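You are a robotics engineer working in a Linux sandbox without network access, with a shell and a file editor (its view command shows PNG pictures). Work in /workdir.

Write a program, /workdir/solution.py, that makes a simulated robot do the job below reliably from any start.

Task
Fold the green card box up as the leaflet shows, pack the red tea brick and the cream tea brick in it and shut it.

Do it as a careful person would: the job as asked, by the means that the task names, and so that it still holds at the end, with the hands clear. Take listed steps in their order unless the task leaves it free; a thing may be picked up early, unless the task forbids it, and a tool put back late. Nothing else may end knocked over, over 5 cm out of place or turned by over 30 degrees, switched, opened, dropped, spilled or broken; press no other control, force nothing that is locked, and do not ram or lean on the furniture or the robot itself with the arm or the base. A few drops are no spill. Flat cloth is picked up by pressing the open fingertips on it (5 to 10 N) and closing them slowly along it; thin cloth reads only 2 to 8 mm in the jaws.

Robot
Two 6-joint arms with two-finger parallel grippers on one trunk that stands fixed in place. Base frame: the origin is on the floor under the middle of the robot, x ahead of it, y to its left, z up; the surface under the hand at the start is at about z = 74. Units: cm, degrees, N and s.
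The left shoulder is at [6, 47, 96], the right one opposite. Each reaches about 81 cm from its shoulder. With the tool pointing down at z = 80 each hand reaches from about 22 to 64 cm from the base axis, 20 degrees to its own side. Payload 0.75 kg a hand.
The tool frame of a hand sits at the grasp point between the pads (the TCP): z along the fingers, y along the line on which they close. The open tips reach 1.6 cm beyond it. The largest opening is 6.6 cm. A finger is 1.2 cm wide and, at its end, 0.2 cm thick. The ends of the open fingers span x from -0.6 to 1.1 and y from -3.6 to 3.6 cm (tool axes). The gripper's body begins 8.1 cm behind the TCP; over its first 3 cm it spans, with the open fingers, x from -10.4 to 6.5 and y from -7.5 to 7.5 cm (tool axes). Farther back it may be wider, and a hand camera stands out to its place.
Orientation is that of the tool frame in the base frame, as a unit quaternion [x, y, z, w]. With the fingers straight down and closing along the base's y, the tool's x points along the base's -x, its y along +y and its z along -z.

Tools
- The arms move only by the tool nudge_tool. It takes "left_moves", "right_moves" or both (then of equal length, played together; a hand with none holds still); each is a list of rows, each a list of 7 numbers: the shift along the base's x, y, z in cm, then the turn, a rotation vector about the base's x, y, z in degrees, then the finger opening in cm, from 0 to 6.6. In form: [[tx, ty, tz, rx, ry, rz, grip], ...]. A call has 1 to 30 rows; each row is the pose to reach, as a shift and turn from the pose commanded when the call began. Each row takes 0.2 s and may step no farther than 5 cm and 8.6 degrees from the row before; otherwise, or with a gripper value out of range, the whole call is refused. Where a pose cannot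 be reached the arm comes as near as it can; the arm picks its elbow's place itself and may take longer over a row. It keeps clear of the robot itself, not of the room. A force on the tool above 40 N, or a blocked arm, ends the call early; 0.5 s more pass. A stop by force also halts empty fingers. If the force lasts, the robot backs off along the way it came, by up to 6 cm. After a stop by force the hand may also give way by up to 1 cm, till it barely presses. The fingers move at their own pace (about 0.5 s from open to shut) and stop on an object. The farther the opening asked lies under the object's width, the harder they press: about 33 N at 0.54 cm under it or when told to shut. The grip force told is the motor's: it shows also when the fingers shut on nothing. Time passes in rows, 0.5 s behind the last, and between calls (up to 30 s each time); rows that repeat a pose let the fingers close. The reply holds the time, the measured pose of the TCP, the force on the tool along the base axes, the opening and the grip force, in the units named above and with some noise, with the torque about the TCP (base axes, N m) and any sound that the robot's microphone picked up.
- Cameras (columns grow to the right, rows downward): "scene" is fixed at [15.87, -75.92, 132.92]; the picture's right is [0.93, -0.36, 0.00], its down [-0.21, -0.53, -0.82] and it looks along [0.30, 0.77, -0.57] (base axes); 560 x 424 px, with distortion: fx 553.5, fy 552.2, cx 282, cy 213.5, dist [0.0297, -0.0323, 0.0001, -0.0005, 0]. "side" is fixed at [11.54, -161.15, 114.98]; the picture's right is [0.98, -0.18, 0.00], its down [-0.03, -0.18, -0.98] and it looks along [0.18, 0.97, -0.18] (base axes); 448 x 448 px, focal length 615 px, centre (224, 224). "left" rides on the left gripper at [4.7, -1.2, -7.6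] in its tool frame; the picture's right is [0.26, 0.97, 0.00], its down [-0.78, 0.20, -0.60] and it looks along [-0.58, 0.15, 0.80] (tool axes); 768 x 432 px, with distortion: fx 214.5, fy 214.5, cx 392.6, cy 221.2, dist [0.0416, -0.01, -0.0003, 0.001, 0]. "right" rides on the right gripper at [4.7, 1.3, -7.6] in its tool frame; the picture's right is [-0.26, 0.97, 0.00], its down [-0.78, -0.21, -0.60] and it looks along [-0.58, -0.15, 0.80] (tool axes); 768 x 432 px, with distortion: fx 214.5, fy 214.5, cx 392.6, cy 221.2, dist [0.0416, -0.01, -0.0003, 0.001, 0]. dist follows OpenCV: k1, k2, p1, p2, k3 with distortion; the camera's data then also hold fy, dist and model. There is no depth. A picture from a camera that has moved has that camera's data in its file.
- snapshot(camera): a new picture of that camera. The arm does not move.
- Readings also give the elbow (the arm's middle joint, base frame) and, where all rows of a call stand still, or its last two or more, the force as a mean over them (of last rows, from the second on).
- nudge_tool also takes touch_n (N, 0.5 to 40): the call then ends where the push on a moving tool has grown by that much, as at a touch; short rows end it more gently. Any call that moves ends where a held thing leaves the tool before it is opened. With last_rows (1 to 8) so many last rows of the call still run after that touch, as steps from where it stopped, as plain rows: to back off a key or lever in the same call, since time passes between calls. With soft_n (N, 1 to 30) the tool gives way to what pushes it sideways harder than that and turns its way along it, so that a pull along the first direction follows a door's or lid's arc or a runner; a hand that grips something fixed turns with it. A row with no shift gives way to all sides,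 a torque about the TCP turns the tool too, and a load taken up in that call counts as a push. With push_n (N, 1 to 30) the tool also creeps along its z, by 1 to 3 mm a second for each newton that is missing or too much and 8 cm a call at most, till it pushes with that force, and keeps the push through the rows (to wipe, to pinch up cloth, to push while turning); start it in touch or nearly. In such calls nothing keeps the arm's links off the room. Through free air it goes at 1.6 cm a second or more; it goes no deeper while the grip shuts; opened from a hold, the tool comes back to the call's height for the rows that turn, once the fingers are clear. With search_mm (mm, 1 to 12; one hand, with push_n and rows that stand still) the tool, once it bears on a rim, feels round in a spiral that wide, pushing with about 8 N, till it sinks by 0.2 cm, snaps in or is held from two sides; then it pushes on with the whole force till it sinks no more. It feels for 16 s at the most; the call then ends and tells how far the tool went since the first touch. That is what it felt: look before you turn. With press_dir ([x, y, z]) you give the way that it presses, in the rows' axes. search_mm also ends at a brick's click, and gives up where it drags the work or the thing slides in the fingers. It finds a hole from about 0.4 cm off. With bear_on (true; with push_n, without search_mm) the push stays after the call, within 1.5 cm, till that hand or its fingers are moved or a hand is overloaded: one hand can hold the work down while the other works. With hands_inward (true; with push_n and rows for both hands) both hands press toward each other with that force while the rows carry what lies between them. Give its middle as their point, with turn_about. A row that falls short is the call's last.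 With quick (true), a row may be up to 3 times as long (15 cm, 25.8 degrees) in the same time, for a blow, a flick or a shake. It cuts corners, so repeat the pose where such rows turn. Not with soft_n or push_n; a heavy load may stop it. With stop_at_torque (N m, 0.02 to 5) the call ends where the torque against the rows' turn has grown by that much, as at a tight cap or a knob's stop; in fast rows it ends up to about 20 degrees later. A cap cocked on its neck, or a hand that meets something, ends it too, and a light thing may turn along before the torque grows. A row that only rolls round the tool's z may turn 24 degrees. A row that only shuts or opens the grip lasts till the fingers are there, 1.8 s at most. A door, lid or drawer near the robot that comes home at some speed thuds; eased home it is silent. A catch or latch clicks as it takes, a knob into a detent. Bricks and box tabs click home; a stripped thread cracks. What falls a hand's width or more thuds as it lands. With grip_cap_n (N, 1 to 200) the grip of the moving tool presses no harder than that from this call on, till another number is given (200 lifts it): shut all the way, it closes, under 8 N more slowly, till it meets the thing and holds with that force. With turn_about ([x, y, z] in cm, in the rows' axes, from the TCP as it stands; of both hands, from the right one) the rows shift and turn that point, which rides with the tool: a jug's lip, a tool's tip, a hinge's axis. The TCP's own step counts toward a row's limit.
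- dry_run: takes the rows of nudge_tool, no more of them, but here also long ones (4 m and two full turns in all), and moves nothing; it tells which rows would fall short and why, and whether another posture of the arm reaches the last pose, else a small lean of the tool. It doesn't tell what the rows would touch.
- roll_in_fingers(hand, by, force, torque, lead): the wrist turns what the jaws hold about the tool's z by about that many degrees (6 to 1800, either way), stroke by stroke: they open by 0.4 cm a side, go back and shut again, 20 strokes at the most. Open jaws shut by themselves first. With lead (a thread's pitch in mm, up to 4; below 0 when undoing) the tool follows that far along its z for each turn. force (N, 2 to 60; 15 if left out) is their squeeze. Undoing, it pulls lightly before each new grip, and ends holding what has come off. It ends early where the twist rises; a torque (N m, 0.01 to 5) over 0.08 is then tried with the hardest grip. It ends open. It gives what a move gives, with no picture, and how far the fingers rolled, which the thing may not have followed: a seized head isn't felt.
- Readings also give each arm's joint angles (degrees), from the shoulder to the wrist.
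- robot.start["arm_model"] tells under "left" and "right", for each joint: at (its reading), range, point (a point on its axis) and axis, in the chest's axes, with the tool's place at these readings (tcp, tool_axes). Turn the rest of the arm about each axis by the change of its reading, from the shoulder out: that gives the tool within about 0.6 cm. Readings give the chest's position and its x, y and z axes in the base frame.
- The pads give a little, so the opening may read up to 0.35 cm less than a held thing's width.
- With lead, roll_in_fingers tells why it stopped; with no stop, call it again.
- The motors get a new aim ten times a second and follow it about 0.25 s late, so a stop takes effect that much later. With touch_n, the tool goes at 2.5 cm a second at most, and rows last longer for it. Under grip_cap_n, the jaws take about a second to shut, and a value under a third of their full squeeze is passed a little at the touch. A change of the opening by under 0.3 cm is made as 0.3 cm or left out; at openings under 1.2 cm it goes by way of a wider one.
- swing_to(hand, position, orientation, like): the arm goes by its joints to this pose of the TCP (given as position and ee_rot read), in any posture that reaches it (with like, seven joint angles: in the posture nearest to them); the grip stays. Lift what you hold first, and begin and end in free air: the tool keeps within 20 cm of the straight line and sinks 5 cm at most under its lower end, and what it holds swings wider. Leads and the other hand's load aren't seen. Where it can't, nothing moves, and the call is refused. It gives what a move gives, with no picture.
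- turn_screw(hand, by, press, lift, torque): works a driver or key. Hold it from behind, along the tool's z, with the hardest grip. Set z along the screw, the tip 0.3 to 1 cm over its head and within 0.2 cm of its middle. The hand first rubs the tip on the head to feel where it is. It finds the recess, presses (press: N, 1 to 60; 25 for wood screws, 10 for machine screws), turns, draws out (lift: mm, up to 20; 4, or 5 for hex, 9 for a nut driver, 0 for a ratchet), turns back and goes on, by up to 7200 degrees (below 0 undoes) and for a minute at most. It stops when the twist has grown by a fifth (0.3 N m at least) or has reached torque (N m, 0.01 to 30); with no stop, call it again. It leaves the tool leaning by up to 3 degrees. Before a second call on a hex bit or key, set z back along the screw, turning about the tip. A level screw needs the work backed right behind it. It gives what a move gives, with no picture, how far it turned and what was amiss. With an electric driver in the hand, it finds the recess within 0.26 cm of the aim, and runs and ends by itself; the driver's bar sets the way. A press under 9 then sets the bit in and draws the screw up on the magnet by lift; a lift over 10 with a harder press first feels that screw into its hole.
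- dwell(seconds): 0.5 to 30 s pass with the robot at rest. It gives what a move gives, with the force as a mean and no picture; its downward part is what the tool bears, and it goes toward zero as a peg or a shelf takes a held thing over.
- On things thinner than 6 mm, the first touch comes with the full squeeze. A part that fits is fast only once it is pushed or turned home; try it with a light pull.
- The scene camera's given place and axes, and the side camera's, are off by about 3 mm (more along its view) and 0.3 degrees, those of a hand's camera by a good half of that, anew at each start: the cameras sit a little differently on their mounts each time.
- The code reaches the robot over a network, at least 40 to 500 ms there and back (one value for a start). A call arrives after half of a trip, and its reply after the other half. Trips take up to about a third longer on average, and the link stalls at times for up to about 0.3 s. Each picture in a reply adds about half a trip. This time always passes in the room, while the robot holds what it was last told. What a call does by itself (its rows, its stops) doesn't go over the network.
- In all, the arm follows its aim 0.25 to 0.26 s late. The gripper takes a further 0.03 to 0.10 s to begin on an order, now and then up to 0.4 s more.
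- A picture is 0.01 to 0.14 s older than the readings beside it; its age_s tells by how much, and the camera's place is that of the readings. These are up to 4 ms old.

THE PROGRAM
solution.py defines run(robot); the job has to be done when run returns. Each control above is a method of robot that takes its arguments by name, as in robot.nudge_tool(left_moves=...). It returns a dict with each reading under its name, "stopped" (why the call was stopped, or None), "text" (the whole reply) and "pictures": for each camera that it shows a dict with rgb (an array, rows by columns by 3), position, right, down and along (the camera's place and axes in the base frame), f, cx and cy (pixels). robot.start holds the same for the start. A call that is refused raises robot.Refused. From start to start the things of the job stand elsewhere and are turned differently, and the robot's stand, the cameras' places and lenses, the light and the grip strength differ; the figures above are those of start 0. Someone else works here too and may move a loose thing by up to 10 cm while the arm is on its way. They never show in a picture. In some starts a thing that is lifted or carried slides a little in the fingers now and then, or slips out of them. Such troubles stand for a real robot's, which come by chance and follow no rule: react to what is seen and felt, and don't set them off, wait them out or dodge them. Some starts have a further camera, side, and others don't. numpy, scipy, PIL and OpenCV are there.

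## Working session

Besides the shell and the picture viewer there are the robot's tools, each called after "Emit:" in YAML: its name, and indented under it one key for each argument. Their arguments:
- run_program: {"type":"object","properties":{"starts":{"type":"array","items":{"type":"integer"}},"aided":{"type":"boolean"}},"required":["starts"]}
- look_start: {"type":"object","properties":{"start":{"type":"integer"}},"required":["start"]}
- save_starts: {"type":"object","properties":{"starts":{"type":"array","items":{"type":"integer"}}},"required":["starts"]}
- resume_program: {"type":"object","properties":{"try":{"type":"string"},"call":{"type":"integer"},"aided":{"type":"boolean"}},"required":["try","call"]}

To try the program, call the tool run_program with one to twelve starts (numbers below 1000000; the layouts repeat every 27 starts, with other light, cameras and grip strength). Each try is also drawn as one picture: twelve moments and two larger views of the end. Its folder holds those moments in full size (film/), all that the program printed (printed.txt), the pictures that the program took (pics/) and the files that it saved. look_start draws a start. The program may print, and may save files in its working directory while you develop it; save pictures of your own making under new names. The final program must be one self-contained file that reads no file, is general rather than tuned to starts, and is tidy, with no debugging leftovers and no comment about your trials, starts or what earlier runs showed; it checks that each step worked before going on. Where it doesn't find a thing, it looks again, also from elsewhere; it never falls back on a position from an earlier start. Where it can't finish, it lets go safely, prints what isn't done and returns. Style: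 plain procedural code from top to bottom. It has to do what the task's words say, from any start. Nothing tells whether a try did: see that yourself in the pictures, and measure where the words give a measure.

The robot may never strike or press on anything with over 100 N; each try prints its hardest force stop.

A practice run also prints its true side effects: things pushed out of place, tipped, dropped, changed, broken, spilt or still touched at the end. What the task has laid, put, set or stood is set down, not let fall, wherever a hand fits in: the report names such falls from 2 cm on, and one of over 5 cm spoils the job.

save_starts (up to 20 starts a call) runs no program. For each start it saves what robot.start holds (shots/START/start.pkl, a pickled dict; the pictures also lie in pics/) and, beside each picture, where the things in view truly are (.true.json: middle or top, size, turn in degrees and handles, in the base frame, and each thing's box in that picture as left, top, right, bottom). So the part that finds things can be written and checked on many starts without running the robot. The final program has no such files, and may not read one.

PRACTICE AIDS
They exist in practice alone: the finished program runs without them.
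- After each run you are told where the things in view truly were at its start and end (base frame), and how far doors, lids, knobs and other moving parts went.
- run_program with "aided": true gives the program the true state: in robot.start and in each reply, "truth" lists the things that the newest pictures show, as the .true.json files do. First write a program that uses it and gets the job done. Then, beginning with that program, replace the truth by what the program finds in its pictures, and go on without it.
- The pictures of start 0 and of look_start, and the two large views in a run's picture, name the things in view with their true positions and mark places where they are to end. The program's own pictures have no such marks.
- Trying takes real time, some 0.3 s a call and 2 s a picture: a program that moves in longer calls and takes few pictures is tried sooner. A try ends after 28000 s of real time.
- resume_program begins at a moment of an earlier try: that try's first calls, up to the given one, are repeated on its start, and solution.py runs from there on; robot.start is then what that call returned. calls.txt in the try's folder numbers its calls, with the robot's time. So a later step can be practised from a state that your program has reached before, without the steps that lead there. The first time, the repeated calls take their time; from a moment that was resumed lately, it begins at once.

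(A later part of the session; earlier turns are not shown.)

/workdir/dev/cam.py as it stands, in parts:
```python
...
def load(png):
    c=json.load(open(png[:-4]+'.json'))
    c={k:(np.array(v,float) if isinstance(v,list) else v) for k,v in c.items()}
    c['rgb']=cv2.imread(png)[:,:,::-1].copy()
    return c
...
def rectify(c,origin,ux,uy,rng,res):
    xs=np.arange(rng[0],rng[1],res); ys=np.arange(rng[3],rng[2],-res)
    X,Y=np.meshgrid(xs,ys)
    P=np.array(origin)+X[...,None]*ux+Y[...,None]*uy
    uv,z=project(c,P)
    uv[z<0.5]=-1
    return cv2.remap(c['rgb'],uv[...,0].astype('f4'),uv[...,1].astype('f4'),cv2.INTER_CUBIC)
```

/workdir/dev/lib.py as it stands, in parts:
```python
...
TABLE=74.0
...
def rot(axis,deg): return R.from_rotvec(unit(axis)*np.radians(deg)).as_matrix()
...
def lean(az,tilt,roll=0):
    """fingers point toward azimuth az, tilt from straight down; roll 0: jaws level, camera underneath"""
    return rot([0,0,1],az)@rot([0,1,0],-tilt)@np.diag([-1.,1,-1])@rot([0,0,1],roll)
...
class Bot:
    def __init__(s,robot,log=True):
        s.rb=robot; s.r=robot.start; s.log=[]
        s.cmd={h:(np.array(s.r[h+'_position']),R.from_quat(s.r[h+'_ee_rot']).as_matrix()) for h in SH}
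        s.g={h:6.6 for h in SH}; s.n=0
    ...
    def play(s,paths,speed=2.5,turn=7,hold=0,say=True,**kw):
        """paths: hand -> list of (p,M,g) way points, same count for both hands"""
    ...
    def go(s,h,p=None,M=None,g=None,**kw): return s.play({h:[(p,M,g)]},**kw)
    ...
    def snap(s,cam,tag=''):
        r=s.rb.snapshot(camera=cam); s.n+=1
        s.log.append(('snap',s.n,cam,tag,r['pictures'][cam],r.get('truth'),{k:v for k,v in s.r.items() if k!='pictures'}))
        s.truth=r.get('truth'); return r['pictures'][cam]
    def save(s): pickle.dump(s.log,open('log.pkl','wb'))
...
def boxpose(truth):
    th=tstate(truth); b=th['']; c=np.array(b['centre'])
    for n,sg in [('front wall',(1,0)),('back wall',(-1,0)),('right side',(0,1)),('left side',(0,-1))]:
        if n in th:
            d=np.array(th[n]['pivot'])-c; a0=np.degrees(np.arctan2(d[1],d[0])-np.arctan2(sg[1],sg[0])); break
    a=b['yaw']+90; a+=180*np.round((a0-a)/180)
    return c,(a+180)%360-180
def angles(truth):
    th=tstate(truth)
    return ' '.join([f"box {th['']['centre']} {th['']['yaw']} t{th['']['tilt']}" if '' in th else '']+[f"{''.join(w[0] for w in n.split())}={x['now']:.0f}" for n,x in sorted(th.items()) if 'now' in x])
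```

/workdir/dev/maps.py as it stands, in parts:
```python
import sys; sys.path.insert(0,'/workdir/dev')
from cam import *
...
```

View /workdir/v.png

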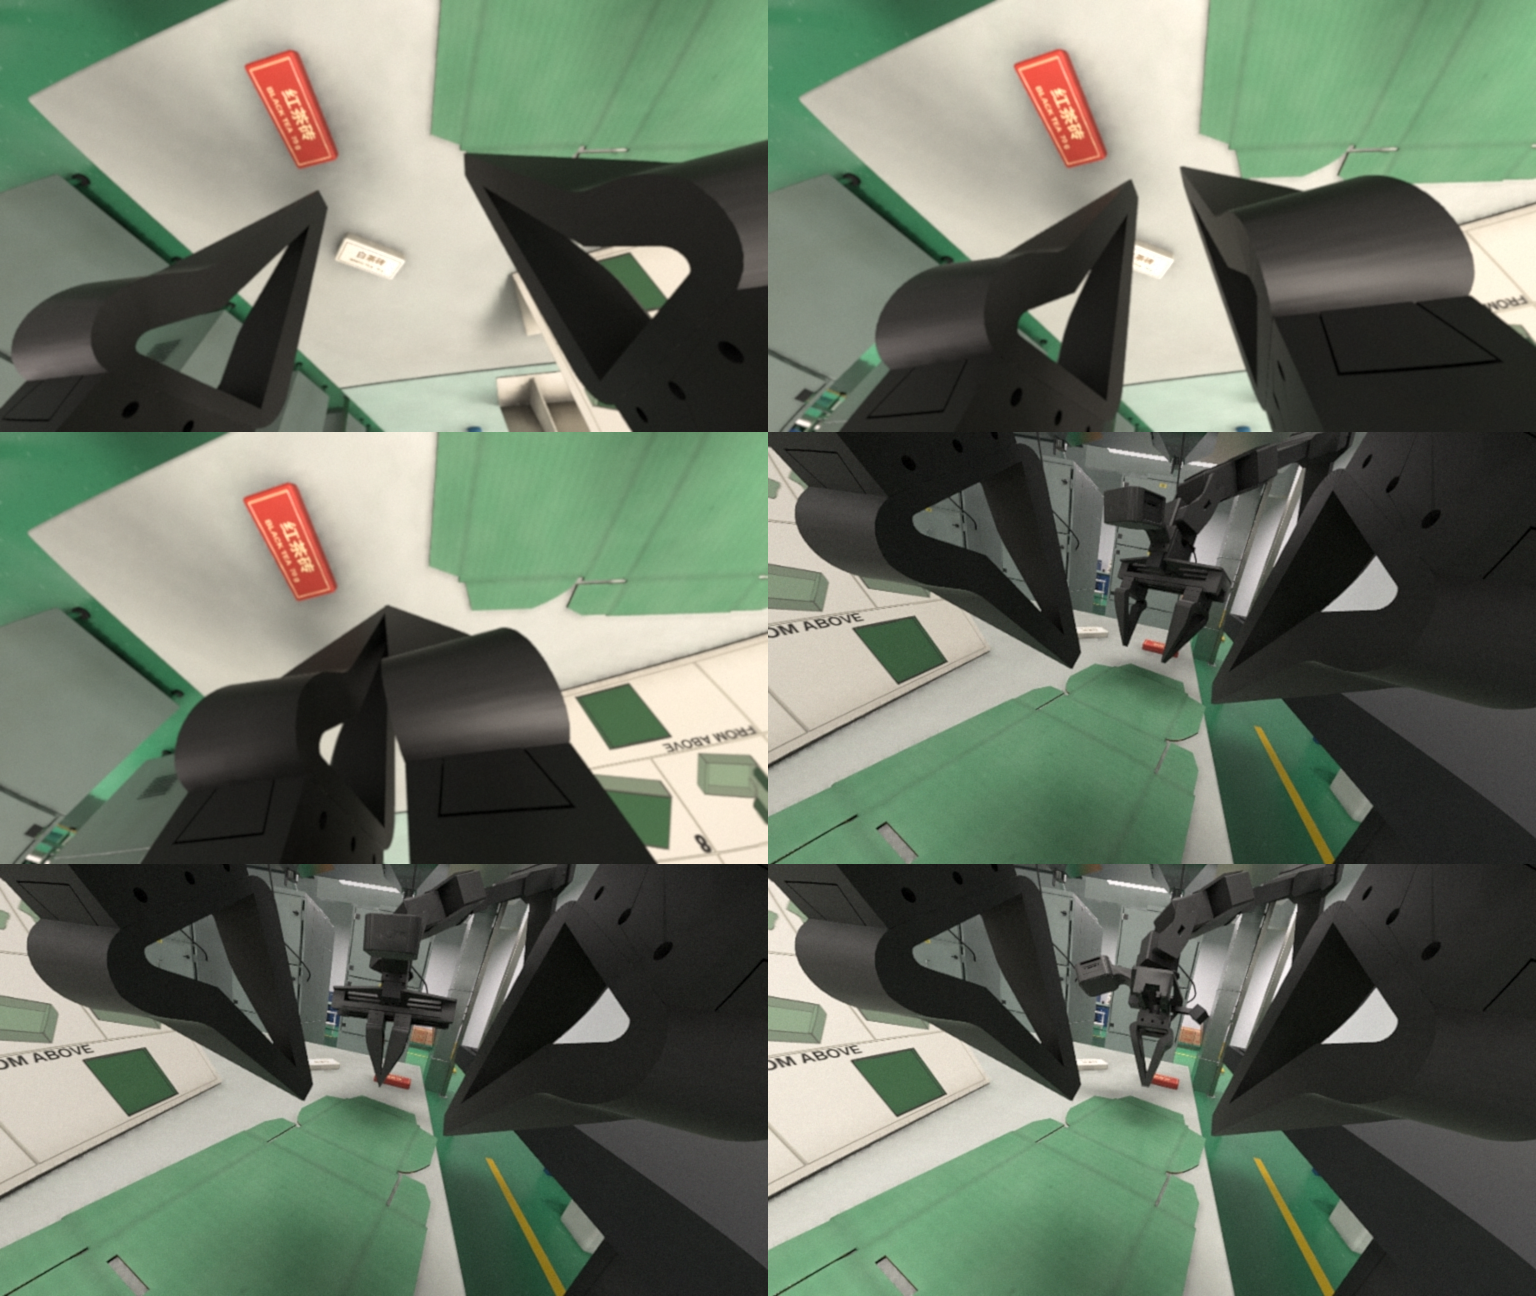

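View /workdir/v2.png

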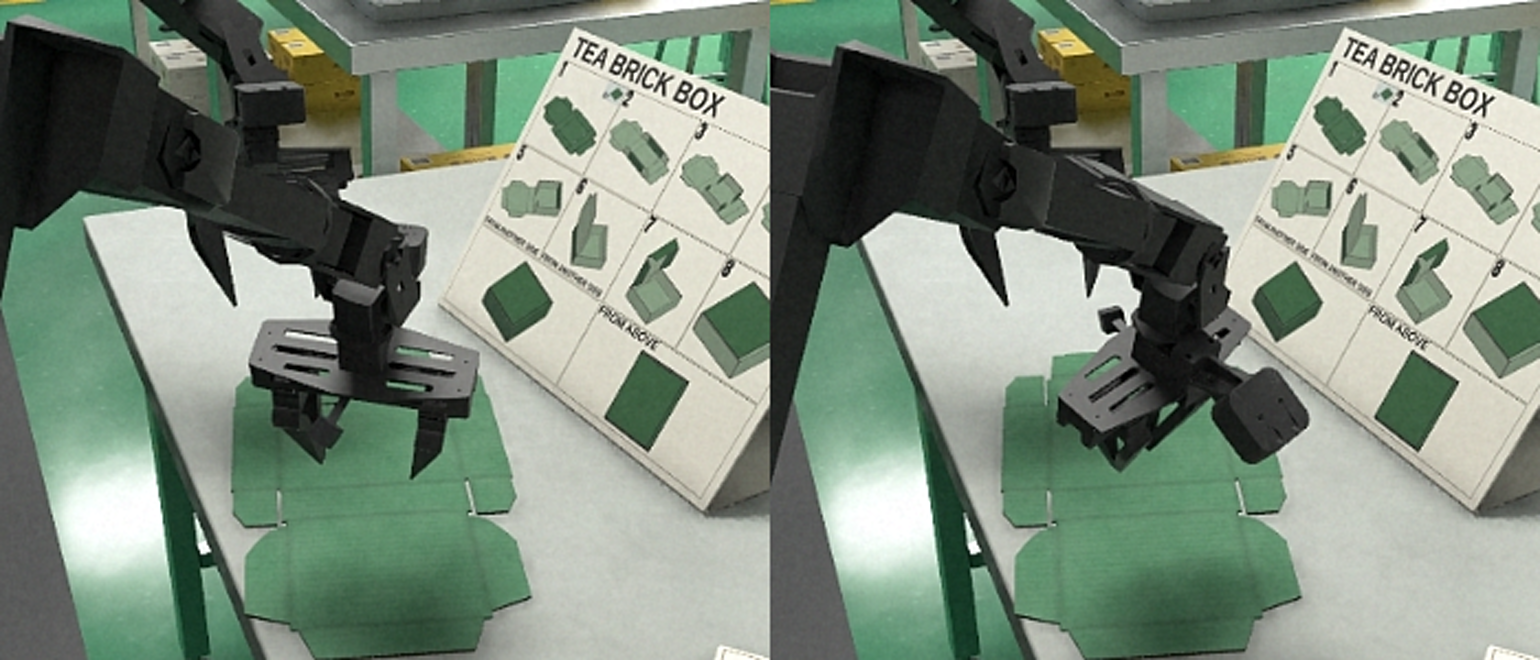

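```bash
cd /workdir; python3 - <<'E'
import sys; sys.path.insert(0,'/workdir/dev')
from lib import *; from cam import *
L=[x for x in pickle.load(open('runs/005_start0/log.pkl','rb')) if x[0]=='snap']
def toolcam(x):
    h=x[2]; r=x[6]; c=dict(x[4]); p=np.array(r[h+'_position']); M=R.from_quat(r[h+'_ee_rot']).as_matrix()
    c['position']=M.T@(c['position']-p)
    for k in ('right','down','along'): c[k]=M.T@c[k]
    return c
for x in L:
    if x[2]!='scene':
        c=toolcam(x); print(x[2],np.round(c['position'],2),np.round(c['right'],3),np.round(c['down'],3),np.round(c['along'],3))
c=toolcam(L[0])
o=[]
for y in (3.3,-3.3):
    im=rectify(c,[0,y,0],np.array([0,0,1.]),np.array([1.,0,0]),[-8,3,-4,4],0.0143)
    im=(255*(im/255.)**0.5).astype('u1')[:,:,::-1].copy()
    for z in range(-8,4): cv2.line(im,(int((z+8)/0.0143),0),(int((z+8)/0.0143),2000),(0,0,255),1); cv2.putText(im,str(z),(int((z+8)/0.0143)+3,15),0,0.5,(0,0,255))
    for xx in range(-4,5): cv2.line(im,(0,int((4-xx)/0.0143)),(2000,int((4-xx)/0.0143)),(0,0,255),1); cv2.putText(im,str(xx),(3,int((4-xx)/0.0143)-3),0,0.5,(0,0,255))
    o.append(im)
a=L[6][4]['rgb'][::-1,::-1,::-1][60:240,310:470]; b=L[7][4]['rgb'][::-1,::-1,::-1][60:240,290:450]
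z=cv2.resize(np.hstack([a,b]),(1540,866),interpolation=cv2.INTER_CUBIC); z=(255*(z/255.)**0.6).astype('u1')
cv2.imwrite('v.png',np.vstack([np.hstack(o)[:,:1540],z]))
E
```

```text
right [ 4.64  1.23 -7.64] [-0.256  0.967 -0.001] [-0.775 -0.206 -0.597] [-0.578 -0.152  0.802]
right [ 4.6   1.26 -7.6 ] [-0.256  0.967  0.   ] [-0.776 -0.205 -0.597] [-0.577 -0.153  0.803]
right [ 4.64  1.26 -7.6 ] [-0.256  0.967  0.001] [-0.775 -0.205 -0.598] [-0.578 -0.154  0.802]
right [ 4.64  1.23 -7.62] [-0.254  0.967 -0.001] [-0.776 -0.205 -0.597] [-0.578 -0.151  0.802]
left [ 4.8  -1.23 -7.44] [ 0.256  0.967 -0.   ] [-0.774  0.205 -0.598] [-0.579  0.153  0.801]
left [ 4.82 -1.25 -7.45] [ 0.256  0.967 -0.   ] [-0.775  0.205 -0.597] [-0.577  0.153  0.802]
left [ 4.82 -1.25 -7.43] [ 0.256  0.967 -0.001] [-0.775  0.205 -0.598] [-0.578  0.154  0.802]
left [ 4.81 -1.21 -7.47] [ 0.256  0.967 -0.001] [-0.775  0.205 -0.598] [-0.578  0.154  0.802]
```

View /workdir/v.png

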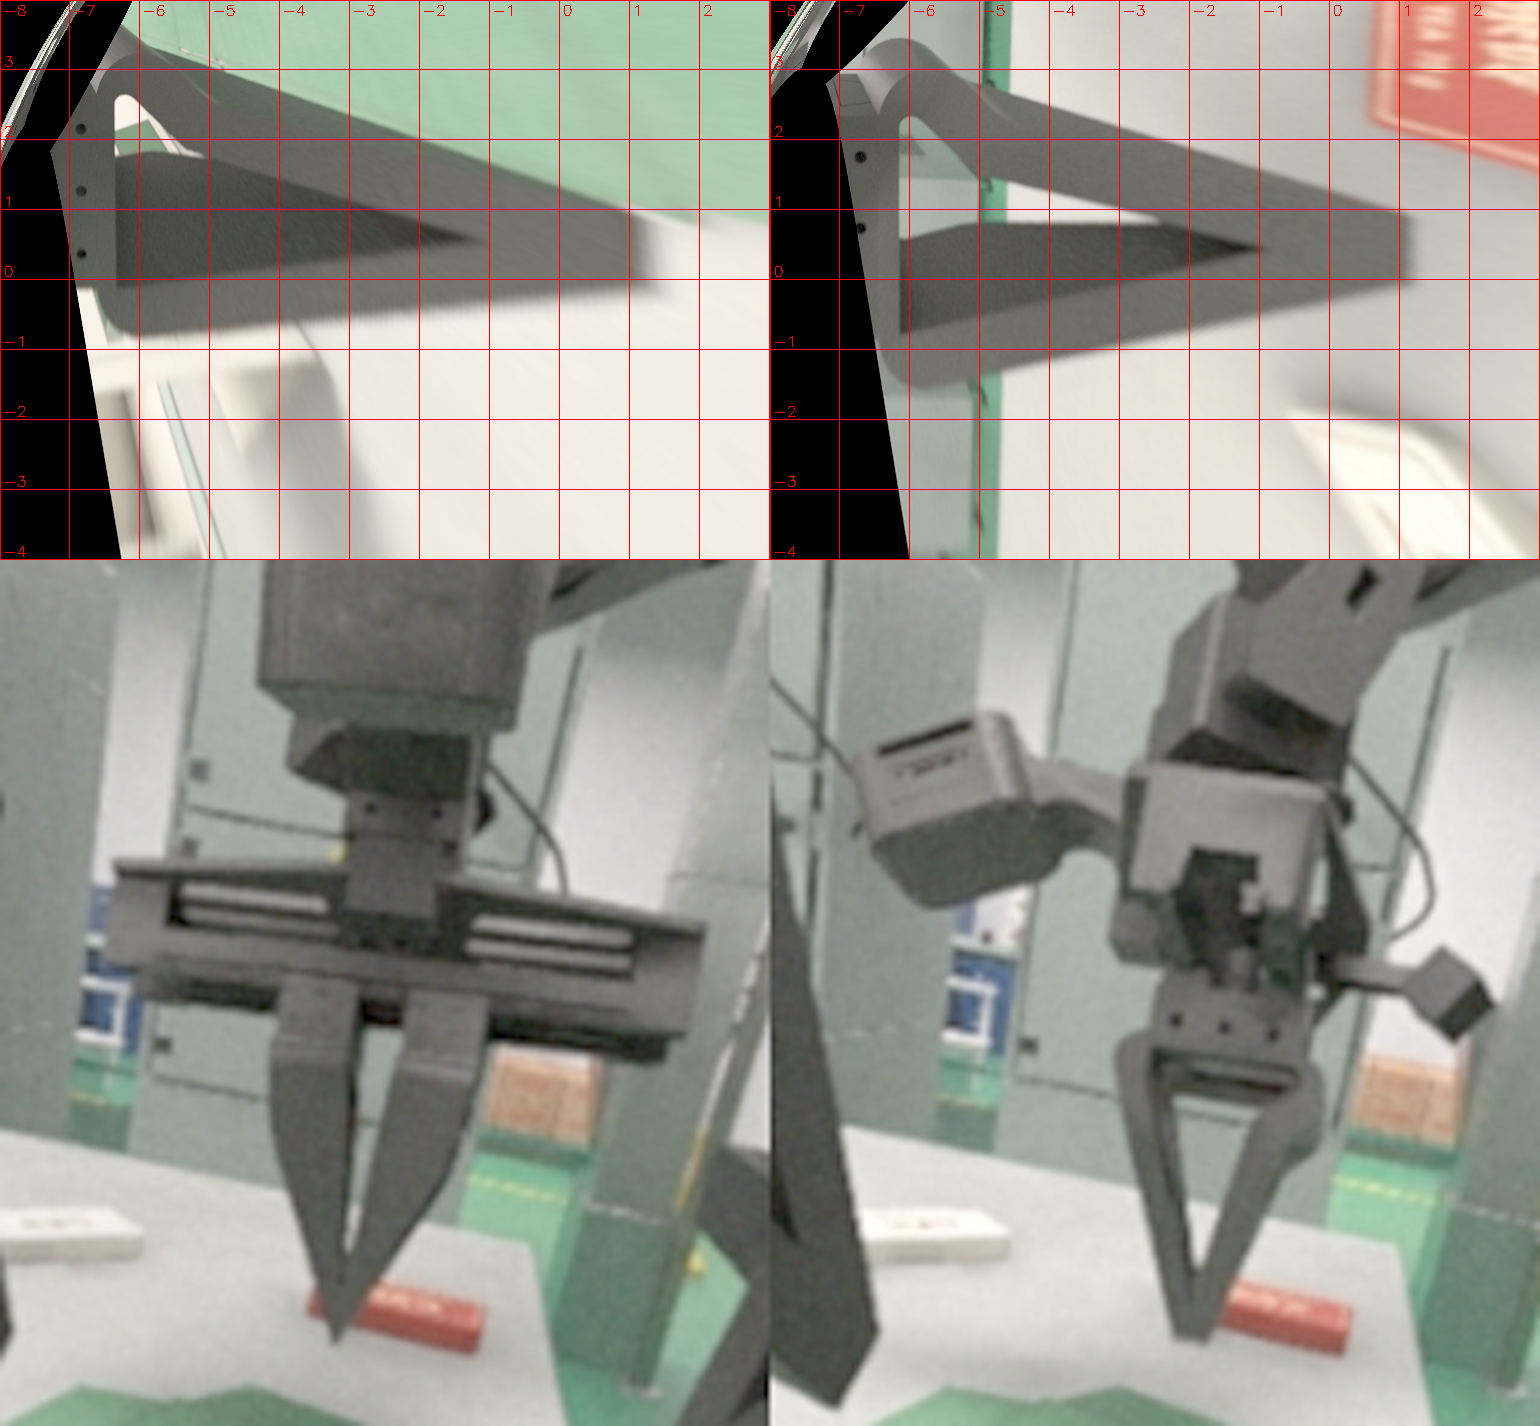

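```bash
cd /workdir; cat > solution.py <<'E'
import sys; sys.path.insert(0,'/workdir/dev')
from lib import *
def run(robot):
    b=Bot(robot)
    def st(tag=''):
        b.snap('scene',tag); print('   ',tag,angles(b.truth)); return boxpose(b.truth)
    try:
        c,a=boxpose(robot.start['truth']); print(c,a)
        P=np.array([44,6.5,0])
        M=lean(-45,10,-45)
        b.go('left',P+[0,0,79],M,5.0,hold=2)
        b.snap('left')
        for z in (77,76.5,76,75.5,75,74.5):
            b.go('left',P+[0,0,z],hold=2)
        b.snap('left')
        st('pressed')
        b.play({'left':[(None,lean(-45,10,-45+k),None) for k in (30,60,80)]},turn=5,hold=1)
        c,a=st('turned'); print(c,a)
        b.snap('left')
    finally:
        b.save()
E
```

```text
(no output)
```

Emit:
run_program:
  starts: [15]
  aided: true

```text
start 15: the program ran to its end; ended at 16 s after 13 calls; force stops 0; side effects: brick box is still touched; picture: runs/006_start15/film.png
truly, at the start (base frame, cm): green card box middle [44.3, 1.5, 74.1], turned -8.0 degrees; tea brick middle [42.3, -27.4, 74.8], turned -71.0 degrees; green card box inside top [44.3, 1.7, 74.3], turned -8.0 degrees; tea brick middle [58.2, -27.2, 74.8], turned -93.0 degrees; green card box left side middle [34.6, 2.8, 74.1], turned to 0.0 degrees (shut 90.0, open 0.0); green card box left back ear middle [35.9, 11.6, 74.1], turned to 0.0 degrees (shut 90.0, open 0.0); green card box back wall middle [45.5, 10.4, 74.1], turned to -0.0 degrees (shut 90.0, open 0.0); green card box left front ear middle [33.4, -6.2, 74.1], turned to -0.0 degrees (shut 90.0, open 0.0); green card box left lid wing middle [38.0, 20.2, 74.1], turned to 0.0 degrees (shut 90.0, open 0.0); green card box front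 wall middle [43.0, -7.4, 74.1], turned to -0.0 degrees (shut 90.0, open 0.0); green card box lid middle [46.6, 18.7, 74.1], turned to 0.0 degrees (shut 90.0, open 0.0); green card box wall top middle [42.7, -9.8, 74.1], turned to -0.0 degrees (shut 90.0, open 0.0); green card box right side middle [53.9, 0.2, 74.1], turned to 0.0 degrees (shut 90.0, open 0.0); green card box inner wall middle [42.4, -12.1, 74.1], turned to 0.0 degrees (shut 90.0, open 0.0); green card box right back ear middle [55.1, 9.0, 74.1], turned to 0.0 degrees (shut 90.0, open 0.0); green card box right lid wing middle [55.3, 17.8, 74.1], turned to 0.0 degrees (shut 90.0, open 0.0)
truly, at the end (base frame, cm): green card box middle [45.4, 1.4, 74.1], turned -10.0 degrees; tea brick middle [42.3, -27.4, 74.8], turned -71.0 degrees; green card box inside top [45.5, 1.6, 74.3], turned -10.0 degrees; tea brick middle [58.2, -27.2, 74.8], turned -93.0 degrees; green card box back wall middle [47.1, 10.3, 74.2], turned to 0.0 degrees (shut 90.0, open 0.0); green card box left side middle [35.9, 3.2, 74.2], turned to 0.0 degrees (shut 90.0, open 0.0); green card box left back ear middle [37.5, 11.9, 74.2], turned to 0.0 degrees (shut 90.0, open 0.0); green card box right side middle [55.0, -0.3, 74.2], turned to 0.0 degrees (shut 90.0, open 0.0); green card box front wall middle [43.8, -7.4, 74.2], turned to 0.0 degrees (shut 90.0, open 0.0); green card box right back ear middle [56.6, 8.5, 74.2], turned to 0.0 degrees (shut 90.0, open 0.0); green card box lid middle [48.6, 18.6, 74.2], turned to -0.0 degrees (shut 90.0, open 0.0); green card box left front ear middle [34.3, -5.8, 74.2], turned to 0.0 degrees (shut 90.0, open 0.0); green card box wall top middle [43.4, -9.7, 74.2], turned to -0.0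 degrees (shut 90.0, open 0.0); green card box left lid wing middle [40.0, 20.4, 74.2], turned to 0.0 degrees (shut 90.0, open 0.0); green card box inner wall middle [43.0, -12.1, 74.2], turned to -0.0 degrees (shut 90.0, open 0.0); green card box right front ear middle [53.3, -9.3, 74.2], turned to 0.0 degrees (shut 90.0, open 0.0)
truly, parts that move: green card box left side turns from 90 (shut) to 0 (open) degrees: 0 at the start, 0 to 0 on the way, 0 at the end; green card box left back ear turns from 90 (shut) to 0 (open) degrees: 0 at the start, 0 to 0 on the way, 0 at the end; green card box back wall turns from 90 (shut) to 0 (open) degrees: -0 at the start, -0 to -0 on the way, 0 at the end; green card box left front ear turns from 90 (shut) to 0 (open) degrees: -0 at the start, -0 to -0 on the way, 0 at the end; green card box left lid wing turns from 90 (shut) to 0 (open) degrees: 0 at the start, 0 to 0 on the way, 0 at the end; green card box front wall turns from 90 (shut) to 0 (open) degrees: -0 at the start, -0 to -0 on the way, 0 at the end; green card box lid turns from 90 (shut) to 0 (open) degrees: 0 at the start, 0 to 0 on the way, -0 at the end; green card box wall top turns from 90 (shut) to 0 (open) degrees: -0 at the start, -0 to -0 on the way, -0 at the end
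[44.3  1.5 74.1] -98.0
#1 l aim [44.   6.5 79. ] off [-0.37  0.11  0.54] rot [-0.7 -0.3 -0. ] F [-0.3 -0.6  1. ] g 4.9 0.1  
#3 l aim [44.   6.5 77. ] off [-0.25  0.12  0.46] rot [-0.8 -0.3 -0. ] F [ 0.  -0.1  1.3] g 4.9 0.0  
#4 l aim [44.   6.5 76.5] off [-0.22  0.11  0.52] rot [-0.7 -0.4 -0. ] F [-0.2 -0.3  1.9] g 4.9 0.1  
#5 l aim [44.   6.5 76. ] off [-0.24  0.12  0.57] rot [-0.7 -0.3 -0. ] F [0.9 0.7 1.3] g 4.9 0.0  
#6 l aim [44.   6.5 75.5] off [-0.19  0.08  0.94] rot [-0.9 -0.5 -0. ] F [0.1 2.2 9.1] g 4.91 0.8  
#7 l aim [44.   6.5 75. ] off [-0.15  0.04  1.44] rot [-1.1 -0.6 -0. ] F [-4.6  4.6 12.7] g 4.93 1.1  
#8 l aim [44.   6.5 74.5] off [-0.06 -0.04  1.94] rot [-1.3 -0.7 -0.1] F [-6.3  6.4 18. ] g 4.95 1.7  
    pressed box [44.4, 1.3, 74.1] -8.0 t0 bw=0 fw=-0 lbe=0 lfe=-0 llw=0 ls=0 l=0 rbe=0 rfe=-0 rlw=0 rs=0 wt=-0
#11 l aim [44.   6.5 74.5] off [-0.36 -1.18  1.93] rot [-2.4  0.6 -0.4] F [-1.1 -3.  11.6] g 4.9 0.1  
    turned box [45.4, 1.4, 74.1] -10.0 t0 bw=0 fw=0 iw=-0 lbe=0 lfe=0 llw=0 ls=0 l=-0 rbe=0 rfe=0 rs=0 wt=-0
[45.4  1.4 74.1] -100.0
```

```bash
cd /workdir; cat > solution.py <<'E'
import sys; sys.path.insert(0,'/workdir/dev')
from lib import *
def run(robot):
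    b=Bot(robot)
    def st(tag=''):
        b.snap('scene',tag); print('   ',tag,angles(b.truth)); return boxpose(b.truth)
    try:
        c,a=boxpose(robot.start['truth']); print(c,a)
        B=rot([0,0,1],a); W=lambda u,v,z: np.array([c[0],c[1],TABLE])+B@[u,v,z]
        M=lean(-45,25,0)
        tip=lambda M,g=0,s=0: M@[0.45,s*g/2,1.4]
        b.go('left',W(-3,0,5)-tip(M),M,0.0,hold=2)
        b.go('left',W(-3,0,-1.2)-tip(M),hold=2,speed=1)
        M=lean(a+180,58,90); print(M[:,1])
        s=-np.sign(M[2,1]); T=tip(M,6.6,s)
        b.go('right',W(19,0,12)-T,M,6.6,hold=2)
        b.go('right',W(19,0,3)-T,M,6.6,hold=2)
        b.snap('right')
        for z in (1,0.5,0,-0.5):
            b.go('right',W(19,0,z)-T,hold=2)
        b.snap('right')
        for u in (17,16,15,14):
            b.go('right',W(u,0,-0.5)-T,hold=2,speed=0.5)
            st(); b.snap('right')
    finally:
        b.save()
E
```

```text
(no output)
```

Emit:
run_program:
  starts: [22]
  aided: true

```text
start 22: the program ran to its end; ended at 22 s after 22 calls; force stops 0; side effects: brick box is still touched; brick box inner is still touched; picture: runs/007_start22/film.png
truly, at the start (base frame, cm): green card box middle [45.1, 0.4, 74.1], turned 15.0 degrees; tea brick middle [37.4, -23.5, 74.8], turned 120.0 degrees; green card box inside top [45.1, 0.5, 74.3], turned 15.0 degrees; tea brick middle [65.0, -18.9, 74.8], turned -94.0 degrees; green card box inner wall middle [48.7, -12.9, 74.1], turned to 0.0 degrees (shut 90.0, open 0.0); green card box left back ear middle [33.5, 6.5, 74.1], turned to 0.0 degrees (shut 90.0, open 0.0); green card box wall top middle [48.1, -10.6, 74.1], turned to -0.0 degrees (shut 90.0, open 0.0); green card box left front ear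 middle [38.1, -10.9, 74.1], turned to -0.0 degrees (shut 90.0, open 0.0); green card box back wall middle [42.8, 9.1, 74.1], turned to -0.0 degrees (shut 90.0, open 0.0); green card box left side middle [35.8, -2.1, 74.1], turned to 0.0 degrees (shut 90.0, open 0.0); green card box left lid wing middle [32.1, 15.2, 74.1], turned to 0.0 degrees (shut 90.0, open 0.0); green card box front wall middle [47.5, -8.3, 74.1], turned to -0.0 degrees (shut 90.0, open 0.0); green card box lid middle [40.6, 17.2, 74.1], turned to 0.0 degrees (shut 90.0, open 0.0); green card box right front ear middle [56.9, -5.9, 74.1], turned to -0.0 degrees (shut 90.0, open 0.0); green card box right back ear middle [52.2, 11.5, 74.1], turned to 0.0 degrees (shut 90.0, open 0.0); green card box lid flap middle [38.6, 24.9, 74.1], turned to 0.0 degrees (shut 90.0, open 0.0)
truly, at the end (base frame, cm): green card box middle [45.7, -0.2, 74.1], turned 15.0 degrees; tea brick middle [37.4, -23.5, 74.8], turned 120.0 degrees; green card box inside top [45.7, -0.1, 74.3], turned 15.0 degrees; tea brick middle [65.0, -18.9, 74.8], turned -94.0 degrees; green card box inner wall middle [49.2, -13.5, 74.2], turned to -0.0 degrees (shut 90.0, open 0.0); green card box wall top middle [48.6, -11.2, 74.2], turned to -0.0 degrees (shut 90.0, open 0.0); green card box back wall middle [43.4, 8.4, 74.2], turned to 0.0 degrees (shut 90.0, open 0.0); green card box front wall middle [48.0, -8.9, 74.2], turned to 0.0 degrees (shut 90.0, open 0.0); green card box left side middle [36.3, -2.7, 74.2], turned to 0.0 degrees (shut 90.0, open 0.0); green card box left back ear middle [34.0, 5.9, 74.2], turned to 0.0 degrees (shut 90.0, open 0.0); green card box right front ear middle [57.4, -6.6, 74.2], turned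 to 0.0 degrees (shut 90.0, open 0.0); green card box right side middle [55.1, 2.3, 74.2], turned to 0.0 degrees (shut 90.0, open 0.0); green card box right back ear middle [52.8, 10.9, 74.2], turned to 0.0 degrees (shut 90.0, open 0.0); green card box left front ear middle [38.7, -11.6, 74.2], turned to 0.0 degrees (shut 90.0, open 0.0); green card box lid middle [41.2, 16.6, 74.2], turned to -0.0 degrees (shut 90.0, open 0.0); green card box left lid wing middle [32.7, 14.6, 74.2], turned to -0.0 degrees (shut 90.0, open 0.0)
truly, parts that move: green card box inner wall turns from 90 (shut) to 0 (open) degrees: 0 at the start, 0 to 0 on the way, -0 at the end; green card box left back ear turns from 90 (shut) to 0 (open) degrees: 0 at the start, 0 to 0 on the way, 0 at the end; green card box wall top turns from 90 (shut) to 0 (open) degrees: -0 at the start, -0 to -0 on the way, -0 at the end; green card box left front ear turns from 90 (shut) to 0 (open) degrees: -0 at the start, -0 to -0 on the way, 0 at the end; green card box back wall turns from 90 (shut) to 0 (open) degrees: -0 at the start, -0 to -0 on the way, 0 at the end; green card box left side turns from 90 (shut) to 0 (open) degrees: 0 at the start, 0 to 0 on the way, 0 at the end; green card box left lid wing turns from 90 (shut) to 0 (open) degrees: 0 at the start, 0 to 0 on the way, -0 at the end; green card box front wall turns from 90 (shut) to 0 (open) degrees: -0 at the start, -0 to -0 on the way, 0 at the end
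[45.1  0.4 74.1] -75.0
#1 l aim [44.19  3.43 80.46] off [-0.46  0.27  0.67] rot [-0.8  0.7 -0.4] F [ 0.6 -0.7  1.8] g 0.0 25.6  
#2 l aim [44.19  3.43 74.26] off [-0.12 -0.15  1.83] rot [-1.7 -0.1 -0.7] F [-6.   6.8 16.6] g 0.0 26.1  
[-0.1371532  0.5118627  0.8480481]
#3 r aim [ 50.31 -17.29  89.54] off [-0.4   0.02 -0.13] rot [-0.6  1.  -0.9] F [-5.9 -1.4  0.7] g 6.6 0.0  
#4 r aim [ 50.31 -17.29  80.54] off [-0.43  0.05  0.08] rot [-0.2  0.8 -0.9] F [-2.9 -2.   2. ] g 6.6 0.0  
#6 r aim [ 50.31 -17.29  78.54] off [-0.45  0.06  0.02] rot [-0.1  0.9 -0.6] F [-5.1 -2.3  2.1] g 6.6 0.0  
#7 r aim [ 50.31 -17.29  78.04] off [-0.52  0.03 -0.02] rot [-0.1  0.9 -0.6] F [-4.4 -1.2  3.1] g 6.6 0.0  
#8 r aim [ 50.31 -17.29  77.54] off [-0.46  0.04  0.08] rot [ 0.   0.9 -0.7] F [-2.9  0.1  1.5] g 6.6 0.1  
#9 r aim [ 50.31 -17.29  77.04] off [-0.48  0.03  0.33] rot [ 0.1  0.8 -0.7] F [-5.2 -1.6  3.8] g 6.57 0.1  
#11 r aim [ 49.79 -15.36  77.04] off [ 0.5  -1.34  0.3 ] rot [ 0.2  0.5 -2. ] F [-4.5 -5.8  6.8] g 6.57 0.1  
     box [45.7, -0.2, 74.1] 15.0 t0 bw=0 fw=0 iw=-0 lbe=0 lfe=0 llw=-0 ls=0 l=-0 rbe=0 rfe=0 rs=0 wt=-0
#14 r aim [ 49.53 -14.4   77.04] off [ 0.76 -1.54  0.33] rot [ 0.3  0.3 -2.4] F [-3.9 -5.5  6. ] g 6.57 0.0  
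     box [45.7, -0.2, 74.1] 15.0 t0 bw=0 fw=0 iw=-0 lbe=0 lfe=0 llw=-0 ls=0 l=-0 rbe=0 rfe=0 rs=0 wt=-0
#17 r aim [ 49.27 -13.43  77.04] off [ 0.94 -1.56  0.33] rot [ 0.1  0.1 -2.6] F [-3.7 -8.1  8.1] g 6.57 0.0  
     box [45.7, -0.2, 74.1] 15.0 t0 bw=0 fw=0 iw=-0 lbe=0 lfe=0 llw=-0 ls=0 l=-0 rbe=0 rfe=0 rs=0 wt=-0
#20 r aim [ 49.01 -12.46  77.04] off [ 1.39 -2.1   0.31] rot [ 0.2 -0.1 -3.1] F [-1.7 -7.   5.5] g 6.58 0.1  
     box [45.7, -0.2, 74.1] 15.0 t0 bw=0 fw=0 iw=-0 lbe=0 lfe=0 llw=-0 ls=0 l=-0 rbe=0 rfe=0 rs=0 wt=-0
```

```bash
cd /workdir; cat > dev/show.py <<'E'
import sys,pickle,cv2,numpy as np,glob
# show.py RUN cam idx... [-s scale] [-c cols] [-r x0,y0,x1,y1]
a=sys.argv[1:]
def opt(k,d):
    if k in a:
        i=a.index(k); v=a[i+1]; del a[i:i+2]; return v
    return d
sc=float(opt('-s',1)); cols=int(opt('-c',2)); crop=opt('-r',None); out=opt('-o','/workdir/v.png')
run=glob.glob(f'/workdir/runs/{int(a[0]):03d}_*')[0]
L=[x for x in pickle.load(open(run+'/log.pkl','rb')) if x[0]=='snap' and x[2][0:2] in [c[:2] for c in a[1].split(',')]]
idx=[int(i) for i in a[2:]] or range(len(L))
ims=[]
for i in idx:
    x=L[i]; im=x[4]['rgb'][:,:,::-1]
    if x[2] in('left','right'): im=im[::-1,::-1]
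    if crop: x0,y0,x1,y1=map(int,crop.split(',')); im=im[y0:y1,x0:x1]
    im=cv2.resize(im,None,fx=sc,fy=sc,interpolation=cv2.INTER_CUBIC if sc>1 else cv2.INTER_AREA)
    cv2.putText(im,f'{i} #{x[1]} {x[3]}',(4,16),0,0.55,(0,255,255),2); ims.append(im)
H=max(i.shape[0] for i in ims); Wd=max(i.shape[1] for i in ims)
ims=[cv2.copyMakeBorder(i,0,H-i.shape[0],0,Wd-i.shape[1],0) for i in ims]
while len(ims)%cols: ims.append(ims[0]*0)
cv2.imwrite(out,np.vstack([np.hstack(ims[i:i+cols]) for i in range(0,len(ims),cols)]))
print(len(L),'pictures')
E
python3 dev/show.py 7 right -r 100,50,620,432 -c 3 -s 0.9
```

```text
6 pictures
```

View /workdir/v.png

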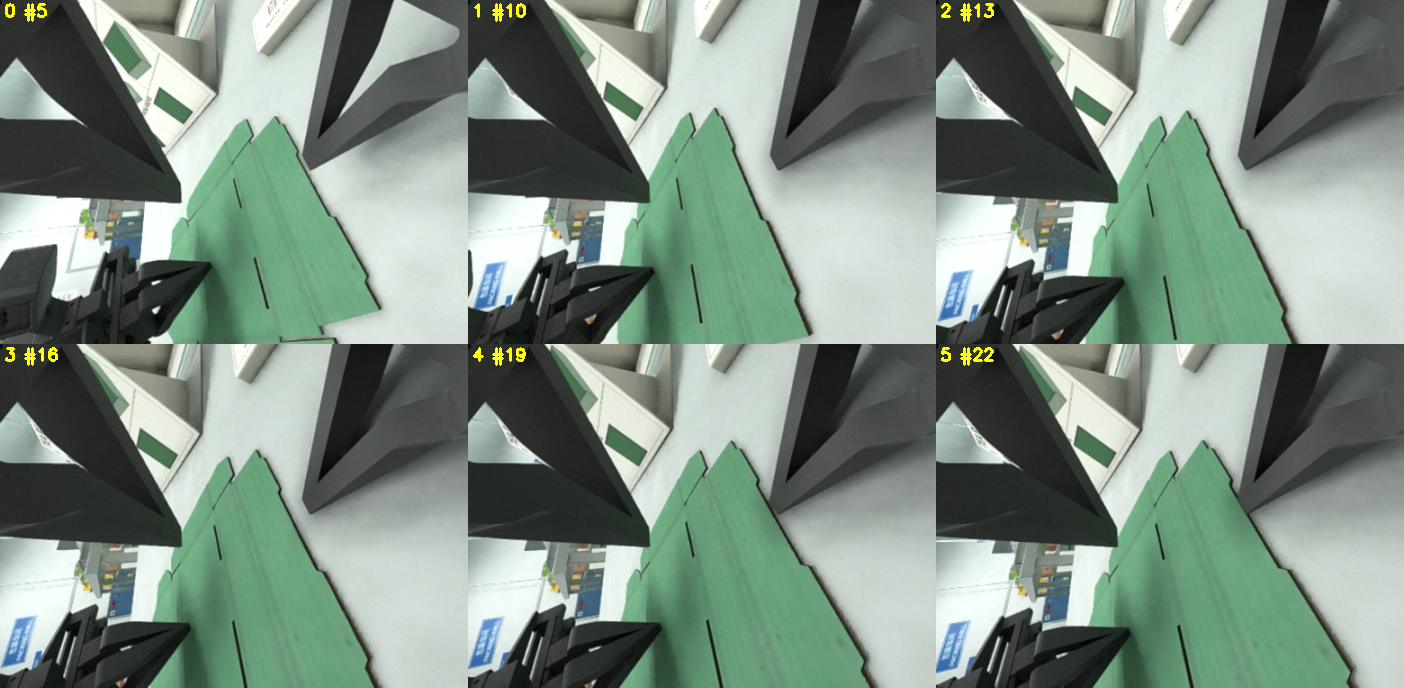

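```bash
cd /workdir; df -h /workdir | tail -1; cat > dev/rec.py <<'E'
import pickle,glob,os,json,sys,io,cv2,numpy as np,time
def pack(r):
    r=dict(r)
    if r.get('pictures'): r['pictures']={k:dict(v,rgb=cv2.imencode('.png',v['rgb'],[cv2.IMWRITE_PNG_COMPRESSION,1])[1]) for k,v in r['pictures'].items()}
    return r
def unpack(r):
    r=dict(r)
    if r.get('pictures'): r['pictures']={k:dict(v,rgb=cv2.imdecode(v['rgb'],1)) for k,v in r['pictures'].items()}
    return r
def folder(n): return glob.glob(f'/workdir/runs/{int(n):03d}_*')[0]
def read(n):
    out=[]
    with open(folder(n)+'/calls.pkl','rb') as f:
        while True:
            try: out.append(pickle.load(f))
            except EOFError: return out
class Rec:
    """records every reply; with resume=(try,call) first plays back the recorded ones"""
    def __init__(s,robot,resume=None):
        s.rb=robot; s.Refused=robot.Refused if robot else RuntimeError; s.n=0; s.old=[]; s.out=sys.stdout
        s.f=open('calls.pkl','wb') if robot else None
        if resume:
            old=read(resume[0]); s.start=unpack(old[0][2]); s.old=old[1:resume[1]+1]
            if robot: sys.stdout=io.StringIO()
        else: s.start=robot.start
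        s.keep(('start',{},pack(s.start)))
    def keep(s,x):
        if s.f: pickle.dump(x,s.f); s.f.flush()
    def __getattr__(s,name):
        def call(**kw):
            if s.n<len(s.old):
                x=s.old[s.n]; s.n+=1
                if x[0]!=name or x[1].get('camera')!=kw.get('camera'):
                    sys.stdout=s.out; raise SystemError(f'replay differs at {s.n}: {x[0]} {name}')
                s.keep(x)
                if s.n==len(s.old): sys.stdout=s.out
                return unpack(x[2])
            if s.rb is None: raise SystemExit
            r=getattr(s.rb,name)(**kw); s.n+=1; s.keep((name,kw,pack(r))); return r
        return call
E
cat > dev/show.py <<'E'
import sys; sys.path.insert(0,'/workdir/dev')
from rec import *
# show.py RUN cams idx... [-s scale] [-c cols] [-r x0,y0,x1,y1] [-f firstcall]
a=sys.argv[1:]
def opt(k,d):
    if k in a:
        i=a.index(k); v=a[i+1]; del a[i:i+2]; return v
    return d
sc=float(opt('-s',1)); cols=int(opt('-c',2)); crop=opt('-r',None); out=opt('-o','/workdir/v.png'); first=int(opt('-f',0)); last=int(opt('-l',99999))
L=[(n,x) for n,x in enumerate(read(a[0])) if x[0]=='snapshot' and x[1]['camera'] in a[1].split(',') and first<=n<=last]
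if a[2:]: L=[(n,x) for n,x in L if str(n) in a[2:]]
ims=[]
for n,x in L:
    cam=x[1]['camera']; im=unpack(x[2])['pictures'][cam]['rgb'][:,:,::-1]
    if cam in('left','right'): im=im[::-1,::-1]
    if crop: x0,y0,x1,y1=map(int,crop.split(',')); im=im[y0:y1,x0:x1]
    im=cv2.resize(im,None,fx=sc,fy=sc,interpolation=cv2.INTER_CUBIC if sc>1 else cv2.INTER_AREA)
    cv2.putText(im,f'#{n}',(4,16),0,0.55,(0,255,255),2); ims.append(im)
H=max(i.shape[0] for i in ims); Wd=max(i.shape[1] for i in ims)
ims=[cv2.copyMakeBorder(i,0,H-i.shape[0],0,Wd-i.shape[1],0) for i in ims]
while len(ims)%cols: ims.append(ims[0]*0)
cv2.imwrite(out,np.vstack([np.hstack(ims[i:i+cols]) for i in range(0,len(ims),cols)]))
print([n for n,x in L])
E
cat > solution.py <<'E'
import sys; sys.path.insert(0,'/workdir/dev')
from lib import *; from rec import Rec
def run(robot):
    robot=Rec(robot)
    b=Bot(robot)
    def st(tag=''):
        b.snap('right',tag); print('   ',tag,angles(b.truth))
    c,a=boxpose(robot.start['truth']); print(c,a)
    B=rot([0,0,1],a); W=lambda u,v,z: np.array([c[0],c[1],TABLE])+B@[u,v,z]
    M=lean(-45,25,0)
    tip=lambda M,g=0,s=0: M@[0.45,s*g/2,1.4]
    b.go('left',W(-3,0,5)-tip(M),M,0.0,hold=2)
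    b.go('left',W(-3,0,-1.2)-tip(M),hold=2,speed=1)
    M=lean(a+180,58,90)
    s=-np.sign(M[2,1]); T=tip(M,6.6,s)
    b.go('right',W(19,0,12)-T,M,6.6,hold=2)
    b.go('right',W(18.5,0,3)-T,M,6.6,hold=2)
    b.go('right',W(18.5,0,-0.4)-T,hold=2)
    b.go('right',W(14,0,-0.4)-T,hold=2,speed=0.5); st()
    for u,z in ((13,-0.4),(13,0),(13,0.4),(13,0.8),(13,1.2),(13,2)):
        b.go('right',W(u,0,z)-T,hold=2,speed=0.5)
        st()
E
```

```text
/dev/vda        252G  1.6G   80G   2% /
```

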